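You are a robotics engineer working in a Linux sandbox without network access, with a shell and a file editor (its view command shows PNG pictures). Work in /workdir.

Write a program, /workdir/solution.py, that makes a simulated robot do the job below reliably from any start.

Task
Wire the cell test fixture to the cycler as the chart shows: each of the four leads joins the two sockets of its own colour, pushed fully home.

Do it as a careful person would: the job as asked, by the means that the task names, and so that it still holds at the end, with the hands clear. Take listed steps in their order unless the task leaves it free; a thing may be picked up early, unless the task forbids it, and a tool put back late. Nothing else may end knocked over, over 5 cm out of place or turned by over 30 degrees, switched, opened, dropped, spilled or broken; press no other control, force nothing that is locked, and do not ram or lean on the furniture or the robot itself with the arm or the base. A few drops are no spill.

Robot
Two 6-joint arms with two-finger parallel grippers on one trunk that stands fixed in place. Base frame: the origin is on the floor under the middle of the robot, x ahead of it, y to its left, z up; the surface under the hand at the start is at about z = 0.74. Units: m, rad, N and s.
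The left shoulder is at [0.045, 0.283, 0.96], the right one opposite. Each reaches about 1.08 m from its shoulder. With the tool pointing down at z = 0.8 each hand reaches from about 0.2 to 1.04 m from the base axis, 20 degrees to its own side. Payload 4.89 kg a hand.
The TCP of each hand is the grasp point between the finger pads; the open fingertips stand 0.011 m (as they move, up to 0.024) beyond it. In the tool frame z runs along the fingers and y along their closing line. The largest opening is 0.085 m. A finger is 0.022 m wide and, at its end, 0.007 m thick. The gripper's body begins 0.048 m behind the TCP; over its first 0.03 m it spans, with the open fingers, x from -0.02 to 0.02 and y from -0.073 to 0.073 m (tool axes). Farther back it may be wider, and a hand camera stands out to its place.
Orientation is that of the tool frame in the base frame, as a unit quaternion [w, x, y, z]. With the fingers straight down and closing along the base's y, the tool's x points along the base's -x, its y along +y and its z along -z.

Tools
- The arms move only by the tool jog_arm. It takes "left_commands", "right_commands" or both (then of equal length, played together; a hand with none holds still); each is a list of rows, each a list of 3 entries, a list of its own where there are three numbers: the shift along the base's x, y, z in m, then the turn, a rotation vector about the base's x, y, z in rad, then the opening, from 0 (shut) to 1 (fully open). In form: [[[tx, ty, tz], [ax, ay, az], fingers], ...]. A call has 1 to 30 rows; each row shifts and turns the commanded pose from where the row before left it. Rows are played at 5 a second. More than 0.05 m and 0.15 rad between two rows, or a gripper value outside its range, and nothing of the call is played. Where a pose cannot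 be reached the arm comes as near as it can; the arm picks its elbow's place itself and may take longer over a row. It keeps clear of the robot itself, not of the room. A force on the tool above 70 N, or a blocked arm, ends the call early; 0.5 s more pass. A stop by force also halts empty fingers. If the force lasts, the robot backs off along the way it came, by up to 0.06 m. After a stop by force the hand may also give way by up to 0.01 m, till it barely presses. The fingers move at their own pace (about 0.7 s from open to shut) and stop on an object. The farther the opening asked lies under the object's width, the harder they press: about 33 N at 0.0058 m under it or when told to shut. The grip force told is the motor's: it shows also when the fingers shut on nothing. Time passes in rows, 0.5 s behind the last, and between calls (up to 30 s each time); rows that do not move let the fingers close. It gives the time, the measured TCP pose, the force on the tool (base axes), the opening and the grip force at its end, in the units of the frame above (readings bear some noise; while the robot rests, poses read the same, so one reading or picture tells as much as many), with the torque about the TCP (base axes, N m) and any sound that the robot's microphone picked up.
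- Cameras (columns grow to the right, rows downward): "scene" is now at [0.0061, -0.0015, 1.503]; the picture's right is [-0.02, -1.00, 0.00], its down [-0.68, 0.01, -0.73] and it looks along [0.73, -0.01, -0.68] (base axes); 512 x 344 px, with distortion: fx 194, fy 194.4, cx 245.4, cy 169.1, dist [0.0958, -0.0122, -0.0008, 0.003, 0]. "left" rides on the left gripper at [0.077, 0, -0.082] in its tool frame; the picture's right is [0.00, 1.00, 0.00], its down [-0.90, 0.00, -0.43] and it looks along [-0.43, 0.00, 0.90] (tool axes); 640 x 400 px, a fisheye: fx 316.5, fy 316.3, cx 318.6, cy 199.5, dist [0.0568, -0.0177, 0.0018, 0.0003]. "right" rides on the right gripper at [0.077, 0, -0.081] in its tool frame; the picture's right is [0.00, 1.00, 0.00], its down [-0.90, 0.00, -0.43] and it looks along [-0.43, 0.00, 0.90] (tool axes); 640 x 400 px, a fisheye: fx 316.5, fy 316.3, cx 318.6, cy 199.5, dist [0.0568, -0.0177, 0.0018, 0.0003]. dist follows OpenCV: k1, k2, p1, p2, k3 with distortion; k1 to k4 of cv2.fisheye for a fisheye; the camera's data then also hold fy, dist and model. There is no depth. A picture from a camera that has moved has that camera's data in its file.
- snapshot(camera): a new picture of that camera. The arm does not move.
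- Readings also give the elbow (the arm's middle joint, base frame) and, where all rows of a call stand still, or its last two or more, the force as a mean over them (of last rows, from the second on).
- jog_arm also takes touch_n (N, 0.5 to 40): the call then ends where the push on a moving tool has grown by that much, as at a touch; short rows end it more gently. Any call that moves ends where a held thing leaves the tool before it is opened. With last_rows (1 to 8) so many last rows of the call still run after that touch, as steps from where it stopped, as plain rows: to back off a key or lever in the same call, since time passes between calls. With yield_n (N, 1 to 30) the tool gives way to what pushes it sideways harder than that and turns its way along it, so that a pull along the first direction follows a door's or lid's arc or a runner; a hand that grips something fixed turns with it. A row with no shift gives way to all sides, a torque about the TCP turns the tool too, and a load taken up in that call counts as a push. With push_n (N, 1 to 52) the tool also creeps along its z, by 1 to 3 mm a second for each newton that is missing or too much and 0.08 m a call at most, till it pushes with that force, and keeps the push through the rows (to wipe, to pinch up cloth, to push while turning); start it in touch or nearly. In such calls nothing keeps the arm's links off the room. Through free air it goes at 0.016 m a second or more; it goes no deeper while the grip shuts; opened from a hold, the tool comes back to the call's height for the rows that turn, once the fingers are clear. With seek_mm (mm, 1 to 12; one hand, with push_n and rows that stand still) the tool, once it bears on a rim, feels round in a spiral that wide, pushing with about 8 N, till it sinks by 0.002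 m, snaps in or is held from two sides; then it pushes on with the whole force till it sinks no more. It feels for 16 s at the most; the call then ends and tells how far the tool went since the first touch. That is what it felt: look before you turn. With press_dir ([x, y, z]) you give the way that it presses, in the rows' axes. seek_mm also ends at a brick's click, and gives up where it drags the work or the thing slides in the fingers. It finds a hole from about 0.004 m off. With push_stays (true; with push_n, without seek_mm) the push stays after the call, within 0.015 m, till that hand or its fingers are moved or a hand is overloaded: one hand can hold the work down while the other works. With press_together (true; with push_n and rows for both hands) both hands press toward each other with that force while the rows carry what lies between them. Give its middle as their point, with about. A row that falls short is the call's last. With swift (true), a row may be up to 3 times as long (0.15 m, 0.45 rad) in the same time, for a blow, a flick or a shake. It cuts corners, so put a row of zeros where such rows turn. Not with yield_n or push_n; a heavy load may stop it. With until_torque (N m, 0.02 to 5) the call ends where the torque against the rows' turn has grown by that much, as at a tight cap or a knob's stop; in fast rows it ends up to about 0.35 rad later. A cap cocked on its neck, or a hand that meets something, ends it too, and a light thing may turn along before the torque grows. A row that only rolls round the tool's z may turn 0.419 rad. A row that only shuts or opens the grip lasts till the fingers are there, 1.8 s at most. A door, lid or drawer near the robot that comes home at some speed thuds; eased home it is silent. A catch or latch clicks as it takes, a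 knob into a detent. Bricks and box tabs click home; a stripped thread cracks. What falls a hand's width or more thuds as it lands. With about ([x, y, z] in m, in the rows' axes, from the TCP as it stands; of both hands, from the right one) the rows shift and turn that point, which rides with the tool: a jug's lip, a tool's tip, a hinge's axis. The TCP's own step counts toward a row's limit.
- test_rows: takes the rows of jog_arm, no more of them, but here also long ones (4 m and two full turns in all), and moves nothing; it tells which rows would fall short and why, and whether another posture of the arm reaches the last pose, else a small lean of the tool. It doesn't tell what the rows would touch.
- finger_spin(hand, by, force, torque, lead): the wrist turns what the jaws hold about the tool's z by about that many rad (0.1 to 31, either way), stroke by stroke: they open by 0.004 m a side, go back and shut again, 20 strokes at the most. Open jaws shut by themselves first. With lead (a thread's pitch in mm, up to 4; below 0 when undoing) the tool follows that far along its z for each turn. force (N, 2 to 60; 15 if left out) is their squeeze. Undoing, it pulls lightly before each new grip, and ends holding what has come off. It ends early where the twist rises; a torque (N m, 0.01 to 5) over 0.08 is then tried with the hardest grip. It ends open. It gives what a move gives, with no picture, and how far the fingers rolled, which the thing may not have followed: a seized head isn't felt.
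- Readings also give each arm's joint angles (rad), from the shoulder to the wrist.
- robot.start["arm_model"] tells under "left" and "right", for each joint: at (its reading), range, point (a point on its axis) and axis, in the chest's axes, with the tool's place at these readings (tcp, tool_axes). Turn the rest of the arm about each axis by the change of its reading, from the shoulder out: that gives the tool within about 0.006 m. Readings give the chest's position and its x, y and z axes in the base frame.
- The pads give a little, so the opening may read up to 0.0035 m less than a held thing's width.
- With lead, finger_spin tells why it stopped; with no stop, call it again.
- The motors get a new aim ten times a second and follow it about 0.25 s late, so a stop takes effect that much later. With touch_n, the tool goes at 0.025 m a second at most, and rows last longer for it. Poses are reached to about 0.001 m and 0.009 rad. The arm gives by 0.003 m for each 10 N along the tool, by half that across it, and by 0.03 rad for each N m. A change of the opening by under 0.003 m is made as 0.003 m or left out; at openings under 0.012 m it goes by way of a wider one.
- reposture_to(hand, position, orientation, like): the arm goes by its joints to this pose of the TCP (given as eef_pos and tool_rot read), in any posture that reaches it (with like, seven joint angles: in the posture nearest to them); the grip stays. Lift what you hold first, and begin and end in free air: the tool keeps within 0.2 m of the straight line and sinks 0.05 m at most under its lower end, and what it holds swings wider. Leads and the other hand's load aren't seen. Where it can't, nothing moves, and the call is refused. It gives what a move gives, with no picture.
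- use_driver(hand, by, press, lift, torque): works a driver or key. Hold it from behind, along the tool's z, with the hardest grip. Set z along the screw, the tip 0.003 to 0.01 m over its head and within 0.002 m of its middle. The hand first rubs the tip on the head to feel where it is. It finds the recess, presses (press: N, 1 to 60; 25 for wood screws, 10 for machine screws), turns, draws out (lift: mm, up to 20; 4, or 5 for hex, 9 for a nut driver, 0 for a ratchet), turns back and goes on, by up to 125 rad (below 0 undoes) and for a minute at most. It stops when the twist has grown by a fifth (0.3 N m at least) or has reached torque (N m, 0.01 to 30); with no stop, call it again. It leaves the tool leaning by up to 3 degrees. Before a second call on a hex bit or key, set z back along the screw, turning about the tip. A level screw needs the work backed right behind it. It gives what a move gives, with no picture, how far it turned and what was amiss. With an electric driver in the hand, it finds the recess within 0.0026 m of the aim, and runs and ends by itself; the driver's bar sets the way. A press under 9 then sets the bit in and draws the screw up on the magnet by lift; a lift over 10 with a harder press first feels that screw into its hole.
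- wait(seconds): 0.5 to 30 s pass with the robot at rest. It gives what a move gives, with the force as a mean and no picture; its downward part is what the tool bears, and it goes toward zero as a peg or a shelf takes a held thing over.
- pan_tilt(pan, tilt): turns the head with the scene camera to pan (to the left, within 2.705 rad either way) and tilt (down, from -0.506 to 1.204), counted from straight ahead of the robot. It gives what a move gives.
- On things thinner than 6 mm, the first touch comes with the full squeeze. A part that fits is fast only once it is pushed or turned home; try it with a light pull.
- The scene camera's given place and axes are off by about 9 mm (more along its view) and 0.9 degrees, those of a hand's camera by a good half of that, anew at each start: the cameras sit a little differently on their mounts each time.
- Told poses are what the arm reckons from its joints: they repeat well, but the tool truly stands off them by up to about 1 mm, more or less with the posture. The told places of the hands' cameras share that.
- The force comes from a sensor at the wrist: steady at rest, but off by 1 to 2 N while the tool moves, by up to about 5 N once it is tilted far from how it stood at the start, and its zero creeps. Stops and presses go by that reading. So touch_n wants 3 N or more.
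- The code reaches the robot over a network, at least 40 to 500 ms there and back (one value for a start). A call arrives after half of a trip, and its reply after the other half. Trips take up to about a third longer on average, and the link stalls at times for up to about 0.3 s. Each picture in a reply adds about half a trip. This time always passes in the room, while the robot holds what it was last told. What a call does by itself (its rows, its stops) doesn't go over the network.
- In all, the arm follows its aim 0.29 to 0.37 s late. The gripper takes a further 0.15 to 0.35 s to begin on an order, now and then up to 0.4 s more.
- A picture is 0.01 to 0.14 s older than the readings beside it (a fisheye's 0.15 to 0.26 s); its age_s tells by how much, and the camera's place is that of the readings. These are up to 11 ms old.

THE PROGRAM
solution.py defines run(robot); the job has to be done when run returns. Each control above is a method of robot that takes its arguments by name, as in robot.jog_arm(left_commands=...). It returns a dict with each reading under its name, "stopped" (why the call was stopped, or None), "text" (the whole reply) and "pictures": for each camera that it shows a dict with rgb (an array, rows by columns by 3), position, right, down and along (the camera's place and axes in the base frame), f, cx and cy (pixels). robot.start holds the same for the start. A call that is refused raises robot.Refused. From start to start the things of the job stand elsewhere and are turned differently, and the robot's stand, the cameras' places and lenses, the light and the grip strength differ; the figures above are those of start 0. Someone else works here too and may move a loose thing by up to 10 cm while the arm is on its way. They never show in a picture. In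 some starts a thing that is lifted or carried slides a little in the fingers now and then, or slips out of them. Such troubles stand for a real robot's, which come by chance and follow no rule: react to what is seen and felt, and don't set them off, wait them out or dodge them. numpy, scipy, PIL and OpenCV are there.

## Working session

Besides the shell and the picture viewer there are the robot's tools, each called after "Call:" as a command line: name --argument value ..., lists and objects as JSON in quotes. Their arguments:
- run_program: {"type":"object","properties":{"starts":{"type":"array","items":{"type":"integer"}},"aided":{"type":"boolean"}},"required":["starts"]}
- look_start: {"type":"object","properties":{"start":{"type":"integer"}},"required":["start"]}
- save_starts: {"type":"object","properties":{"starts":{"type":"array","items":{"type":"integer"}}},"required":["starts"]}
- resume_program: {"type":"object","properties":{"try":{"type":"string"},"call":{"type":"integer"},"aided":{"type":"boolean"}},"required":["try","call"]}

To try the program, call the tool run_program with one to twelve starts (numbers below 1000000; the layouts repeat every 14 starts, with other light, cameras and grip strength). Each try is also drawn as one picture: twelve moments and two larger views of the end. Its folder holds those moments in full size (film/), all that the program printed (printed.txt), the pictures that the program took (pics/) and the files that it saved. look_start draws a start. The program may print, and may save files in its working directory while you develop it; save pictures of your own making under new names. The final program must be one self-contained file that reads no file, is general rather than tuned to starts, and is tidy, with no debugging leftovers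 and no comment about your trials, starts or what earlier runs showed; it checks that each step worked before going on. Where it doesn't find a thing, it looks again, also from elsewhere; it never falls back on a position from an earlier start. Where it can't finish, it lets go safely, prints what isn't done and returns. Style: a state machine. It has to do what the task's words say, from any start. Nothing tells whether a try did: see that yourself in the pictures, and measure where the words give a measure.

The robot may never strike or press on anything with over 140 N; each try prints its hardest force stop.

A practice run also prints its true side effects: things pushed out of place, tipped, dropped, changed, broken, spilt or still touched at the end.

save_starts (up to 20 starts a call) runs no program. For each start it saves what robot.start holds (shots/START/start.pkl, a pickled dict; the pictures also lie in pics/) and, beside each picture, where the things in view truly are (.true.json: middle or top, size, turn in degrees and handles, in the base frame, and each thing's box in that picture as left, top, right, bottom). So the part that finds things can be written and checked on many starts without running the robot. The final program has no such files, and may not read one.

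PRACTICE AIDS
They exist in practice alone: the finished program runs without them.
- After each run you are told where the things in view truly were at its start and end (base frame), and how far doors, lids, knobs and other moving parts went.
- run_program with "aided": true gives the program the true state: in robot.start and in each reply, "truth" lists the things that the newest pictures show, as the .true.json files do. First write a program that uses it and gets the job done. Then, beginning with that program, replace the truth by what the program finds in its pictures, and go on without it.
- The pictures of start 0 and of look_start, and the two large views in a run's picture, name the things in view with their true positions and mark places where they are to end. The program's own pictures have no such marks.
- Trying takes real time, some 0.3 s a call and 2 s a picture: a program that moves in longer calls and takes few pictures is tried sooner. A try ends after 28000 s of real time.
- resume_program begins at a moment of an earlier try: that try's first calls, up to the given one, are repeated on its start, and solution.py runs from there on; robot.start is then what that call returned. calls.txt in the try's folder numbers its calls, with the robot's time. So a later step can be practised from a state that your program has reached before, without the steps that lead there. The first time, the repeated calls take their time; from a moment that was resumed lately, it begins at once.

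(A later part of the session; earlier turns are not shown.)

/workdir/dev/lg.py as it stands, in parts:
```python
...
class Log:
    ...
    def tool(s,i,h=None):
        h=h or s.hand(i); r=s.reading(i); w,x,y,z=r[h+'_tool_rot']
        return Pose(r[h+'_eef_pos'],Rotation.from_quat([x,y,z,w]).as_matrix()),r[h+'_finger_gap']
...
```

View /workdir/view/a.png

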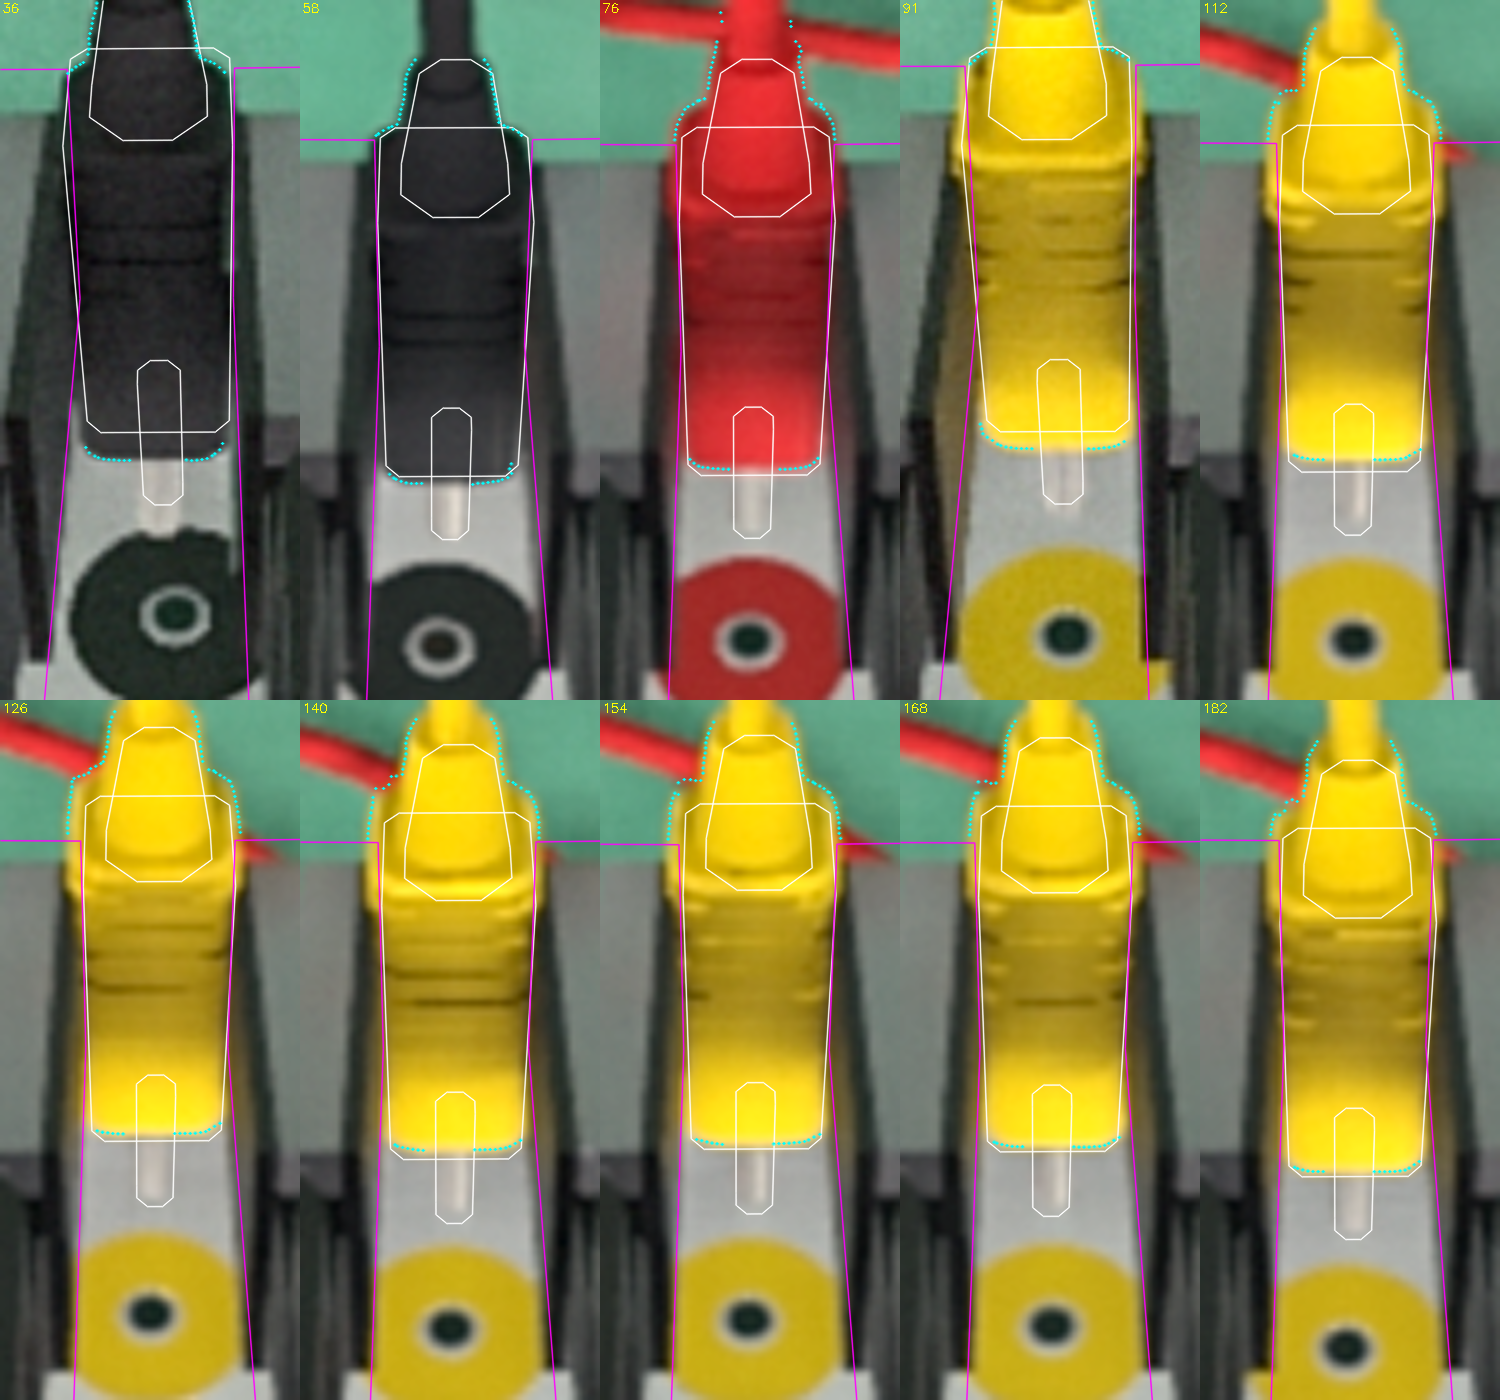

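```bash
cd /workdir/dev; cat > t8.py <<'EOF'
from lg import *
L=Log('007_start0')
for a,b,h,col in [(36,45,'right','black'),(58,65,'left','black'),(91,100,'right','yellow'),(420,428,'right','red')]:
    for i in range(a,b+1):
        n,k,r=L.log[i]
        if n=='snapshot':
            t=[(x['centre'],x['yaw'],x['tilt']) for x in r.get('truth',[]) if x['name']==col+' banana plug' and x['centre'][2]>.77]
            print(i,'snap',t)
        else:
            T,_=L.tool(i,h); print(i,[a for a in k if 'comm' not in a],T.position*1000,'tilt %.1f yaw %.1f'%(np.degrees(np.arcsin(T.axes[0,2])),np.degrees(T.yaw)),r[h+'_force'],r[h+'_torque'])
print(L.log[41][2]['stopped']); print(L.log[95][2]['stopped'])
print([x for x in L.log[100][2]['truth']][:3] if 'truth' in L.log[100][2] else '')
EOF
python3 t8.py | cut -c1-330
```

```text
36 snap [([0.793, -0.231, 0.787], -90.0, 93)]
37 ['touch_n'] [ 783.3 -229.6  801.3] tilt 10.6 yaw 0.1 [0.1, -0.2, 0.3] [0.04, 0.0, 0.03]
38 snap [([0.795, -0.23, 0.782], -90.0, 93)]
39 ['touch_n'] [ 803.  -230.   802.3] tilt 10.6 yaw 0.1 [-0.8, 0.0, -0.5] [-0.01, -0.04, 0.01]
40 ['touch_n'] [ 803.1 -229.9  802.5] tilt 10.2 yaw 0.1 [-0.7, 0.1, -0.3] [-0.02, -0.02, 0.01]
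41 ['push_n', 'seek_mm', 'press_dir'] [ 819.2 -229.2  806.6] tilt 7.8 yaw -0.5 [0.7, -0.4, -1.1] [0.0, -0.08, 0.01]
42 ['touch_n'] [ 821.2 -229.2  806.7] tilt 7.2 yaw -0.5 [-3.3, -0.3, 1.0] [-0.03, -0.11, 0.0]
43 ['touch_n'] [ 821.2 -229.2  806.7] tilt 7.1 yaw -0.3 [-4.0, -0.7, 2.3] [0.02, -0.09, 0.0]
44 [] [ 821.9 -229.3  806.5] tilt 7.7 yaw -0.4 [-0.3, 0.1, 0.1] [-0.02, -0.08, 0.01]
45 [] [ 818.4 -229.5  831. ] tilt 7.6 yaw -0.4 [0.1, -0.3, -0.7] [0.05, -0.01, -0.01]
58 snap [([0.791, 0.131, 0.786], -90.0, 90), ([0.832, -0.23, 0.786], -90.0, 90)]
59 ['touch_n'] [799.1 129.6 804.8] tilt 8.1 yaw 0.2 [-1.5, -1.0, -0.1] [0.13, -0.2, 0.03]
60 ['touch_n'] [803.4 129.4 805.3] tilt 7.7 yaw 0.3 [-2.8, -0.3, 0.0] [0.03, -0.27, 0.0]
61 ['push_n', 'seek_mm', 'press_dir'] [810.5 129.3 807.9] tilt 6.7 yaw 0.1 [-3.5, 0.0, -0.7] [-0.02, -0.17, 0.01]
62 ['touch_n'] [810.8 129.1 807.8] tilt 6.2 yaw 0.1 [-2.4, 0.0, -2.1] [0.01, -0.2, 0.02]
63 [] [810.7 129.2 807.8] tilt 6.7 yaw 0.1 [-1.0, -0.5, -0.7] [0.08, -0.14, 0.02]
64 [] [807.1 129.3 832.6] tilt 6.7 yaw 0.1 [-0.7, -0.3, -1.0] [0.05, -0.11, 0.0]
65 snap [([0.822, 0.129, 0.785], -88.0, 92), ([0.832, -0.23, 0.786], -90.0, 90)]
91 snap [([0.791, -0.13, 0.786], -89.0, 90)]
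92 ['touch_n'] [ 803.4 -130.4  802.3] tilt 11.4 yaw -0.1 [-1.0, 0.0, 0.6] [0.0, -0.13, 0.02]
93 ['touch_n'] [ 803.5 -129.6  802.8] tilt 11.4 yaw -0.1 [-0.6, -0.6, 0.0] [0.09, -0.1, 0.03]
94 ['touch_n'] [ 804.6 -129.6  803. ] tilt 10.9 yaw -0.1 [-1.5, 0.2, -0.4] [-0.01, -0.13, 0.03]
95 ['push_n', 'seek_mm', 'press_dir'] [ 816.2 -129.5  806.4] tilt 9.1 yaw -0.4 [-2.5, -0.3, -0.5] [0.04, -0.12, 0.01]
96 ['touch_n'] [ 817.  -129.1  806.6] tilt 8.6 yaw -0.4 [-1.7, -0.1, -0.9] [0.01, -0.14, 0.0]
97 ['touch_n'] [ 817.1 -128.9  806.5] tilt 8.6 yaw -0.4 [-4.5, -0.4, -0.6] [-0.01, -0.08, -0.01]
98 [] [ 818.2 -129.3  806.4] tilt 9.1 yaw -0.5 [-0.1, -0.1, 0.2] [0.03, -0.03, 0.02]
99 [] [ 813.6 -129.2  831.3] tilt 9.1 yaw -0.4 [-0.1, -0.1, 0.0] [0.03, -0.02, 0.02]
100 snap [([0.827, -0.13, 0.786], -91.0, 89)]
420 ['touch_n'] [777.1 -79.6 804.1] tilt 20.0 yaw 0.1 [-0.2, -0.3, 0.0] [0.09, -0.05, 0.05]
421 snap [([0.784, -0.08, 0.79], -90.0, 82)]
422 ['touch_n'] [798.5 -79.8 801.8] tilt 22.3 yaw 0.3 [-0.8, 0.2, 0.1] [0.01, -0.12, 0.02]
423 ['touch_n'] [811.  -79.9 802.5] tilt 22.3 yaw 0.1 [-1.0, -0.7, 1.7] [0.14, -0.1, 0.06]
424 ['touch_n'] [813.4 -79.5 802.6] tilt 21.8 yaw 0.2 [-3.4, -0.8, 2.4] [0.05, -0.11, 0.03]
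425 ['touch_n'] [813.8 -79.5 802.3] tilt 21.9 yaw 0.0 [-0.9, -0.5, -0.1] [0.08, -0.11, 0.04]
426 [] [814.7 -79.5 802.3] tilt 22.3 yaw 0.0 [-0.4, -0.6, 0.0] [0.09, -0.07, 0.06]
427 [] [810.7 -79.6 827. ] tilt 22.3 yaw 0.0 [0.3, -0.3, -0.5] [0.06, -0.02, 0.02]
428 snap [([0.821, -0.079, 0.787], -92.0, 88)]
stopped in row 3 (right hand): it sank and bears again, or is held from two sides; the commanded pose is now the measured one
stopped in row 3 (right hand): it sank and bears again, or is held from two sides; the commanded pose is now the measured one
[{'name': 'blue test lead', 'centre': [0.63, 0.27, 0.742], 'corners': [[0.649, 0.401, 0.742], [0.619, 0.401, 0.742], [0.605, 0.124, 0.746], [0.649, 0.123, 0.746]], 'top_z': 0.747}, {'name': 'blue banana plug', 'centre': [0.605, 0.093, 0.746], 'size': [0.013, 0.013, 0.059], 'yaw': 179.0, 'tilt': 90, 'foot_top_z': [0.74, 0.753]}, 
```

```bash
cd /workdir; ls dev runs; wc -l dev/*.py; nproc
```

```text
dev:
base.py
build.sh
cam.py
crop.py
lg.py
mont.py
p1_vision.py
p2_calib.py
p3_held.py
p4_motion.py
p5_job.py
p9_dev.py
sol.py
t1.py
t2.py
t3.py
t4.py
t5.py
t6.py
t7.py
t8.py
vis.py

runs:
002_start0
003_start0
004_start0
005_start0
006_start0
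006_start11
006_start3
006_start9
007_start0
    24 dev/base.py
    28 dev/cam.py
     8 dev/crop.py
    46 dev/lg.py
     8 dev/mont.py
   192 dev/p1_vision.py
   197 dev/p2_calib.py
   200 dev/p3_held.py
   187 dev/p4_motion.py
   295 dev/p5_job.py
    33 dev/p9_dev.py
  1071 dev/sol.py
    21 dev/t1.py
    15 dev/t2.py
     9 dev/t3.py
    14 dev/t4.py
    22 dev/t5.py
    22 dev/t6.py
    13 dev/t7.py
    12 dev/t8.py
   352 dev/vis.py
  2769 total
2
```

```bash
cd /workdir; cat dev/p1_vision.py dev/p2_calib.py
```

```text
"""Wire the cell test fixture to the cycler: four leads, each between the two sockets of its colour."""
import itertools

import cv2
import numpy as np
from scipy import ndimage
from scipy.optimize import least_squares
from scipy.spatial.transform import Rotation

COLOURS = ("red", "black", "blue", "yellow")
HANDS = ("left", "right")
SIDE = {"left": 1.0, "right": -1.0}
UP = np.array([0.0, 0.0, 1.0])
BENCH_Z = 0.74

# A banana plug, along its axis from its middle (m): strain relief, square body, pin.
RELIEF_END, BODY_REAR, BODY_FRONT, PIN_TIP = -0.0295, -0.0195, 0.0125, 0.0295
BODY_HALF, PIN_RADIUS = 0.006, 0.002

# A panel holds a level row of four coloured discs, each round a hole.
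SOCKET_PITCH, SOCKET_HEIGHT, DISC_RADIUS = 0.05, 0.046, 0.011

# An envelope that holds either housing, from the middle of its socket row and from the bench.
HOUSING_INNER, HOUSING_OUTER, HOUSING_HEIGHT = 0.11, 0.19, 0.103

MAT_RGB = np.array([100.0, 180.0, 143.0])


def heading(yaw):
    return np.array([np.cos(yaw), np.sin(yaw), 0.0])


def wrap(angle):
    return (angle + np.pi) % (2 * np.pi) - np.pi


def ramp(value, low, high):
    return np.clip((value - low) / (high - low), 0.0, 1.0)


def turn(vector):
    return Rotation.from_rotvec(vector).as_matrix()


# ---------------------------------------------------------------- pictures

class View:
    """One picture of a hand's fisheye camera, with its geometry and colour maps."""

    def __init__(self, picture, mount=np.zeros(6)):
        axes = np.array([picture["right"], picture["down"], picture["along"]], float).T
        u, _, vt = np.linalg.svd(axes)
        self.told = (np.array(picture["position"], float), u @ vt)
        self.focal = np.array([picture["f"], picture["fy"]])
        self.centre = np.array([picture["cx"], picture["cy"]])
        self.dist = np.array(picture["dist"], float)
        self.set_mount(mount)
        self.rgb = self.balance(np.asarray(picture["rgb"], np.float32))
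        self.maps = self.colour_maps(self.rgb)

    def set_mount(self, mount):
        """Corrects the told pose by a shift and a turn, both in the camera's own axes."""
        position, axes = self.told
        self.position = position + axes @ mount[:3]
        self.axes = axes @ turn(mount[3:])

    @staticmethod
    def balance(rgb):
        """Evens out brightness and colour cast by the bench mat."""
        r, g, b = rgb[..., 0], rgb[..., 1], rgb[..., 2]
        mat = (g > 1.3 * r) & (g > 1.08 * b) & (g > 70)
        if mat.sum() < 2000:
            return rgb
        return (rgb * (MAT_RGB / np.median(rgb[mat], axis=0))).astype(np.float32)

    @staticmethod
    def colour_maps(rgb):
        smooth = cv2.GaussianBlur(rgb, (0, 0), 0.6)
        r, g, b = smooth[..., 0], smooth[..., 1], smooth[..., 2]
        top = np.maximum(np.maximum(r, g), b)
        spread = top - np.minimum(np.minimum(r, g), b)
        scale = top + 15.0
        return {
            "red": ramp((r - np.maximum(g, b)) / scale, 0.05, 0.35),
            "yellow": (ramp((np.minimum(r, g) - b) / scale, 0.03, 0.2)
                       * ramp(r / (g + 1), 0.7, 0.88) * ramp(g / (r + 1), 0.5, 0.7)),
            "blue": ramp((b - g) / scale, 0.03, 0.2) * ramp((b - r) / scale, 0.25, 0.45),
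            "black": ramp(top, 115.0, 75.0) * ramp(spread, 42.0, 20.0),
            "grey": ramp(spread / scale, 0.3, 0.16) * ramp(top, 60.0, 95.0),
            "mat": ramp((g - r) / scale, 0.16, 0.3) * ramp((g - b) / scale, 0.0, 0.1) * ramp(top, 30.0, 55.0),
        }

    def distort(self, angle):
        square = angle * angle
        k = self.dist
        return 1 + square * (k[0] + square * (k[1] + square * (k[2] + square * k[3])))

    def project(self, points):
        local = (np.asarray(points, float) - self.position) @ self.axes
        radius = np.hypot(local[..., 0], local[..., 1]) + 1e-12
        angle = np.arctan2(radius, local[..., 2])
        return self.centre + self.focal * local[..., :2] * (angle * self.distort(angle) / radius)[..., None]

    def ray(self, pixels):
        flat = (np.asarray(pixels, float) - self.centre) / self.focal
        radius = np.hypot(flat[..., 0], flat[..., 1]) + 1e-12
        angle = radius
        for _ in range(8):
            angle = radius / self.distort(angle)
        local = np.concatenate([flat * (np.sin(angle) / radius)[..., None], np.cos(angle)[..., None]], -1)
        return local @ self.axes.T

    def on_plane(self, pixels, point, normal):
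        rays = self.ray(pixels)
        return self.position + rays * (((point - self.position) @ normal) / (rays @ normal))[..., None]

    def sample(self, image, points):
        """Values of an image where the points appear; zero outside the picture."""
        pixels = self.project(points).astype(np.float32)
        grid = pixels.reshape(-1, pixels.shape[-2], 2)
        values = cv2.remap(image, grid, None, cv2.INTER_LINEAR, borderValue=0)
        return values.reshape(pixels.shape[:-1] + image.shape[2:])


# ---------------------------------------------------------------- sockets

class Panel:
    """A row of four sockets; yaw is the direction in which a plug goes in."""

    def __init__(self, middle, yaw, order):
        self.middle, self.yaw, self.order = np.array(middle, float), yaw, tuple(order)

    @property
    def inward(self):
        return heading(self.yaw)

    @property
    def across(self):
        return heading(self.yaw + np.pi / 2)

    def slot(self, index):
        return self.middle + (index - 1.5) * SOCKET_PITCH * self.across

    def socket(self, colour):
        return self.slot(self.order.index(colour))

    def circle(self, centre, radius, count=24):
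        angles = np.arange(count) * 2 * np.pi / count
        return centre + radius * (np.cos(angles)[:, None] * self.across + np.sin(angles)[:, None] * UP)


def disc_scores(view, panel, centre):
    """How much a place looks like a disc of each colour on a grey panel."""
    inside, outside = panel.circle(centre, 0.62 * DISC_RADIUS), panel.circle(centre, 1.3 * DISC_RADIUS)
    surround = view.sample(view.maps["grey"], outside).mean()
    return np.array([view.sample(view.maps[colour], inside).mean() for colour in COLOURS]) * surround


def find_panels(view):
    """All socket rows in a picture as (score, panel), best first."""
    level = np.array([0.0, 0.0, BENCH_Z + SOCKET_HEIGHT])
    blobs = []
    for colour in ("red", "yellow", "blue"):
        count, _, stats, centres = cv2.connectedComponentsWithStats((view.maps[colour] > 0.5).astype(np.uint8))
        for area, pixel in zip(stats[1:, cv2.CC_STAT_AREA], centres[1:]):
            if area < 15 or view.ray(pixel)[2] > -0.1:
                continue
            place = view.on_plane(pixel, level, UP)
            full = np.pi * (DISC_RADIUS * view.focal[0] / np.linalg.norm(place - view.position)) ** 2
            if 0.2 * full < area < 1.8 * full:
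                blobs.append((colour, place))
    rows = []
    for (colour_a, a), (colour_b, b) in itertools.combinations(blobs, 2):
        if b[1] < a[1]:
            a, b = b, a
        steps = np.linalg.norm(b - a) / SOCKET_PITCH
        count = int(round(steps))
        yaw = np.arctan2(b[1] - a[1], b[0] - a[0]) - np.pi / 2
        if colour_a == colour_b or not 1 <= count <= 3 or abs(steps / count - 1) > 0.15 or abs(yaw) > 0.7:
            continue
        for first in range(4 - count):
            places = [a + (b - a) * (index - first) / count for index in range(4)]
            panel = Panel(np.mean(places, axis=0), yaw, COLOURS)
            table = np.array([disc_scores(view, panel, place) for place in places])
            order = max(itertools.permutations(range(4)), key=lambda o: table[range(4), o].sum())
            panel.order = tuple(COLOURS[index] for index in order)
            rows.append((table[range(4), order].mean(), panel))
    found = []
    for score, panel in sorted(rows, key=lambda row: -row[0]):
        if score > 0.8 and all(np.linalg.norm(panel.middle - other.middle) > 0.15 for _, other in found):
            found.append((score, panel))
    return found


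def plane_grid(centre, first, second, half, step):
    """Points of a square patch; columns run along first, rows along second."""
    ticks = np.arange(-round(half / step), round(half / step) + 1) * step
    a, b = np.meshgrid(ticks, ticks)
    return centre + a[..., None] * first + b[..., None] * second, a, b


def disc_pixel(view, panel, colour):
    """Where the middle of a socket's disc appears, or None if the disc is not seen whole."""
    centre = panel.socket(colour)
    for _ in range(6):
        points, a, b = plane_grid(centre, panel.across, UP, 0.0145, 0.0005)
        weight = view.sample(view.maps[colour], points) * (np.hypot(a, b) < 0.0145)
        if weight.sum() < 300:
            return None
        weight = np.maximum(weight, np.hypot(a, b) < 0.005)
        centre = (points * weight[..., None]).sum((0, 1)) / weight.sum()
    whole = view.sample(view.maps[colour], panel.circle(centre, 0.7 * DISC_RADIUS)).mean() > 0.85
    framed = view.sample(view.maps["grey"], panel.circle(centre, 1.3 * DISC_RADIUS)).mean() > 0.85
    return view.project(centre) if whole and framed else None


def calibrate(views, panel):
    """Fits the camera's mount and the panel's place to views of the sockets from several sides.

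    Returns (mount, panel), or None if too few sockets were seen or they disagree.
    """
    sightings = []
    for view in views:
        near = [row for _, row in find_panels(view) if np.linalg.norm(row.middle - panel.middle) < 0.03]
        for colour in COLOURS:
            pixel = disc_pixel(view, near[0] if near else panel, colour)
            if pixel is not None:
                sightings.append((view, colour, pixel))
    if len(sightings) < 12:
        return None
    spread = np.array([0.004] * 3 + [0.008] * 3)

    def misfit(x):
        row = Panel(x[6:9], x[9], panel.order)
        for view in views:
            view.set_mount(x[:6])
        errors = [(view.project(row.socket(colour)) - pixel) / 0.5 for view, colour, pixel in sightings]
        return np.concatenate(errors + [x[:6] / spread, [(x[8] - BENCH_Z - SOCKET_HEIGHT) / 0.002]])

    fit = least_squares(misfit, np.r_[np.zeros(6), panel.middle, panel.yaw], x_scale=0.01, loss="soft_l1", f_scale=2.0)
    if np.median(np.abs(misfit(fit.x))) > 2.5:
        return None
    return fit.x[:6], Panel(fit.x[6:9], fit.x[9], panel.order)


# ---------------------------------------------------------------- plugs on the bench

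def section(along, radius, count=8):
    angles = (np.arange(count) + 0.5) * 2 * np.pi / count
    return np.c_[np.full(count, along), radius * np.cos(angles), radius * np.sin(angles)]


def square_section(along):
    long, short = BODY_HALF, BODY_HALF - 0.0012
    return np.array([[along, s * a, t * b] for s in (-1, 1) for t in (-1, 1) for a, b in ((long, short), (short, long))])


BODY = np.vstack([square_section(BODY_REAR), square_section(BODY_FRONT)])
RELIEF = np.vstack([section(RELIEF_END, 0.003), section(BODY_REAR, 0.0046)])
PIN = np.vstack([section(BODY_FRONT, PIN_RADIUS), section(PIN_TIP, PIN_RADIUS)])


class Plug:
    """A plug lying on the bench; yaw is the direction of its pin."""

    def __init__(self, colour, middle, yaw, score):
        self.colour, self.middle, self.yaw, self.score = colour, middle, yaw, score

    def point(self, along):
        return self.middle + along * heading(self.yaw)


def outline(shape, corners):
    """Soft mask of the convex hull of points given in pixels."""
    mask = np.zeros(shape, np.uint8)
    hull = cv2.convexHull(np.round(corners * 16).astype(np.int32))
    cv2.fillConvexPoly(mask, hull, 1, cv2.LINE_8, 4)
    return mask


def plug_template(yaw, slant, step):
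    """Weights on the colour map and on the grey map for a plug seen from a slanted direction."""
    size = 2 * int(0.042 / step) + 1

    def draw(part):
        points = part @ turn(yaw * UP).T
        return outline((size, size), (points[:, :2] - points[:, 2:] * slant) / step + size // 2)

    body, relief, pin = draw(BODY), draw(RELIEF), draw(PIN)
    solid = body | relief
    rim = cv2.dilate(body, np.ones((2 * int(0.003 / step) + 1,) * 2, np.uint8)) & ~solid & 1
    pin &= ~solid & 1
    on_colour = solid / solid.sum() - 0.8 * rim / rim.sum() - 0.15 * pin / max(pin.sum(), 1)
    return on_colour.astype(np.float32), (0.25 * pin / max(pin.sum(), 1)).astype(np.float32)


def fit_plug(view, colour, seed, yaws, reach, step):
    """The best place and direction for a plug near the seed."""
    ray = seed - view.position
    points, _, _ = plane_grid(seed, heading(0), heading(np.pi / 2), int(0.042 / step) * step + reach, step)
    coloured, grey = view.sample(view.maps[colour], points), view.sample(view.maps["grey"], points)
    best = Plug(colour, seed, 0.0, -np.inf)
    for yaw in yaws:
        on_colour, on_grey = plug_template(yaw, ray[:2] / ray[2], step)
        scores = cv2.matchTemplate(coloured, on_colour, cv2.TM_CCORR) + cv2.matchTemplate(grey, on_grey, cv2.TM_CCORR)
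        _, score, _, (column, row) = cv2.minMaxLoc(scores)
        if score > best.score:
            shift = np.array([column - len(scores) // 2, row - len(scores) // 2, 0]) * step
            best = Plug(colour, seed + shift, wrap(yaw), score)
    return best


def segment_gap(points, start, end):
    """Distance from each point to a line segment."""
    span = end - start
    share = np.clip((points - start) @ span / (span @ span), 0.0, 1.0)
    return np.linalg.norm(points - start - share[..., None] * span, axis=-1)


class Bench:
    """The work surface, the two panels (by the hand that serves each) and the plugs already seated."""

    def __init__(self, panels):
        self.panels = panels
        self.z = np.mean([panel.middle[2] for panel in panels.values()]) - SOCKET_HEIGHT
        self.seated = set()

    def open_sockets(self, colour):
        return [hand for hand in HANDS if (hand, colour) not in self.seated]

    def depth(self, points):
        """How far points lie in front of the panels."""
        return np.min([(panel.middle - points) @ panel.inward for panel in self.panels.values()], axis=0)

    def housing_gap(self, points):
        """Distance from each point to the nearer of the two housings; negative inside."""
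        gaps = []
        for hand, panel in self.panels.items():
            offset = points - panel.middle
            outward = SIDE[hand] * (offset @ panel.across)
            sides = np.stack([-(offset @ panel.inward), outward - HOUSING_OUTER, -HOUSING_INNER - outward,
                              points[..., 2] - self.z - HOUSING_HEIGHT], -1)
            gaps.append(np.linalg.norm(np.maximum(sides, 0), axis=-1) + np.minimum(sides.max(-1), 0))
        return np.min(gaps, axis=0)

    def fixed_gap(self, points):
        """Distance from the points to the housings and the seated plugs."""
        gap = self.housing_gap(points).min()
        for hand, colour in self.seated:
            socket, inward = self.panels[hand].socket(colour), self.panels[hand].inward
            gap = min(gap, segment_gap(points, socket, socket - 0.045 * inward).min() - 0.007)
        return gap

    def is_seated_plug(self, view, plug):
        """Whether what seems to lie on the bench is a seated plug in the line of sight."""
        panels = [self.panels[hand] for hand, colour in self.seated if colour == plug.colour]
        bodies = [panel.socket(plug.colour) - 0.016 * panel.inward for panel in panels]
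        return any(segment_gap(body, view.position, plug.middle) < 0.016 for body in bodies)

    def find_plugs(self, view, colour, centre, half):
        """Loose plugs of a colour that lie on the mat within a square round the centre, best first."""
        step = 0.001
        points, _, _ = plane_grid(np.r_[centre[:2], self.z + BODY_HALF], heading(0), heading(np.pi / 2), half, step)
        coloured = (view.sample(view.maps[colour], points) > 0.5).astype(np.uint8)
        near_mat = cv2.blur(view.sample(view.maps["mat"], points), (41, 41))
        coloured = cv2.morphologyEx(coloured, cv2.MORPH_CLOSE, np.ones((3, 3), np.uint8))
        thickness = cv2.distanceTransform(coloured, cv2.DIST_L2, 5) * step
        thick = (thickness > 0.0035) & (near_mat > 0.3)
        seeds, strength = points[thick], thickness[thick]
        keep = (self.housing_gap(seeds) > 0.002) & (self.depth(seeds) > -0.04)
        plugs = []
        while keep.any() and len(plugs) < 16:
            seed = seeds[np.argmax(strength * keep)]
            keep &= np.linalg.norm(seeds - seed, axis=1) > 0.02
            plug = fit_plug(view, colour, seed, np.radians(np.arange(0, 360, 10)), 0.02, step)
            if plug.score > 0.6:
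                plug = fit_plug(view, colour, plug.middle, plug.yaw + np.radians(np.arange(-8, 9, 1.6)), 0.003, step / 2)
            plugs.append(plug)
        found = []
        for plug in sorted(plugs, key=lambda plug: -plug.score):
            body = plug.point(-0.0035)
            if plug.score < 0.7 or self.is_seated_plug(view, plug):
                continue
            if all(segment_gap(body, other.point(RELIEF_END - 0.01), other.point(PIN_TIP)) > 0.009 for other in found):
                sides, _, across = plane_grid(body, heading(plug.yaw), heading(plug.yaw + np.pi / 2), 0.02, 0.002)
                beside = view.sample(view.maps["mat"], sides)
                if min(beside[across > 0.009].mean(), beside[across < -0.009].mean()) > 0.12:
                    found.append(plug)
        return found[:len(self.open_sockets(colour))]
```

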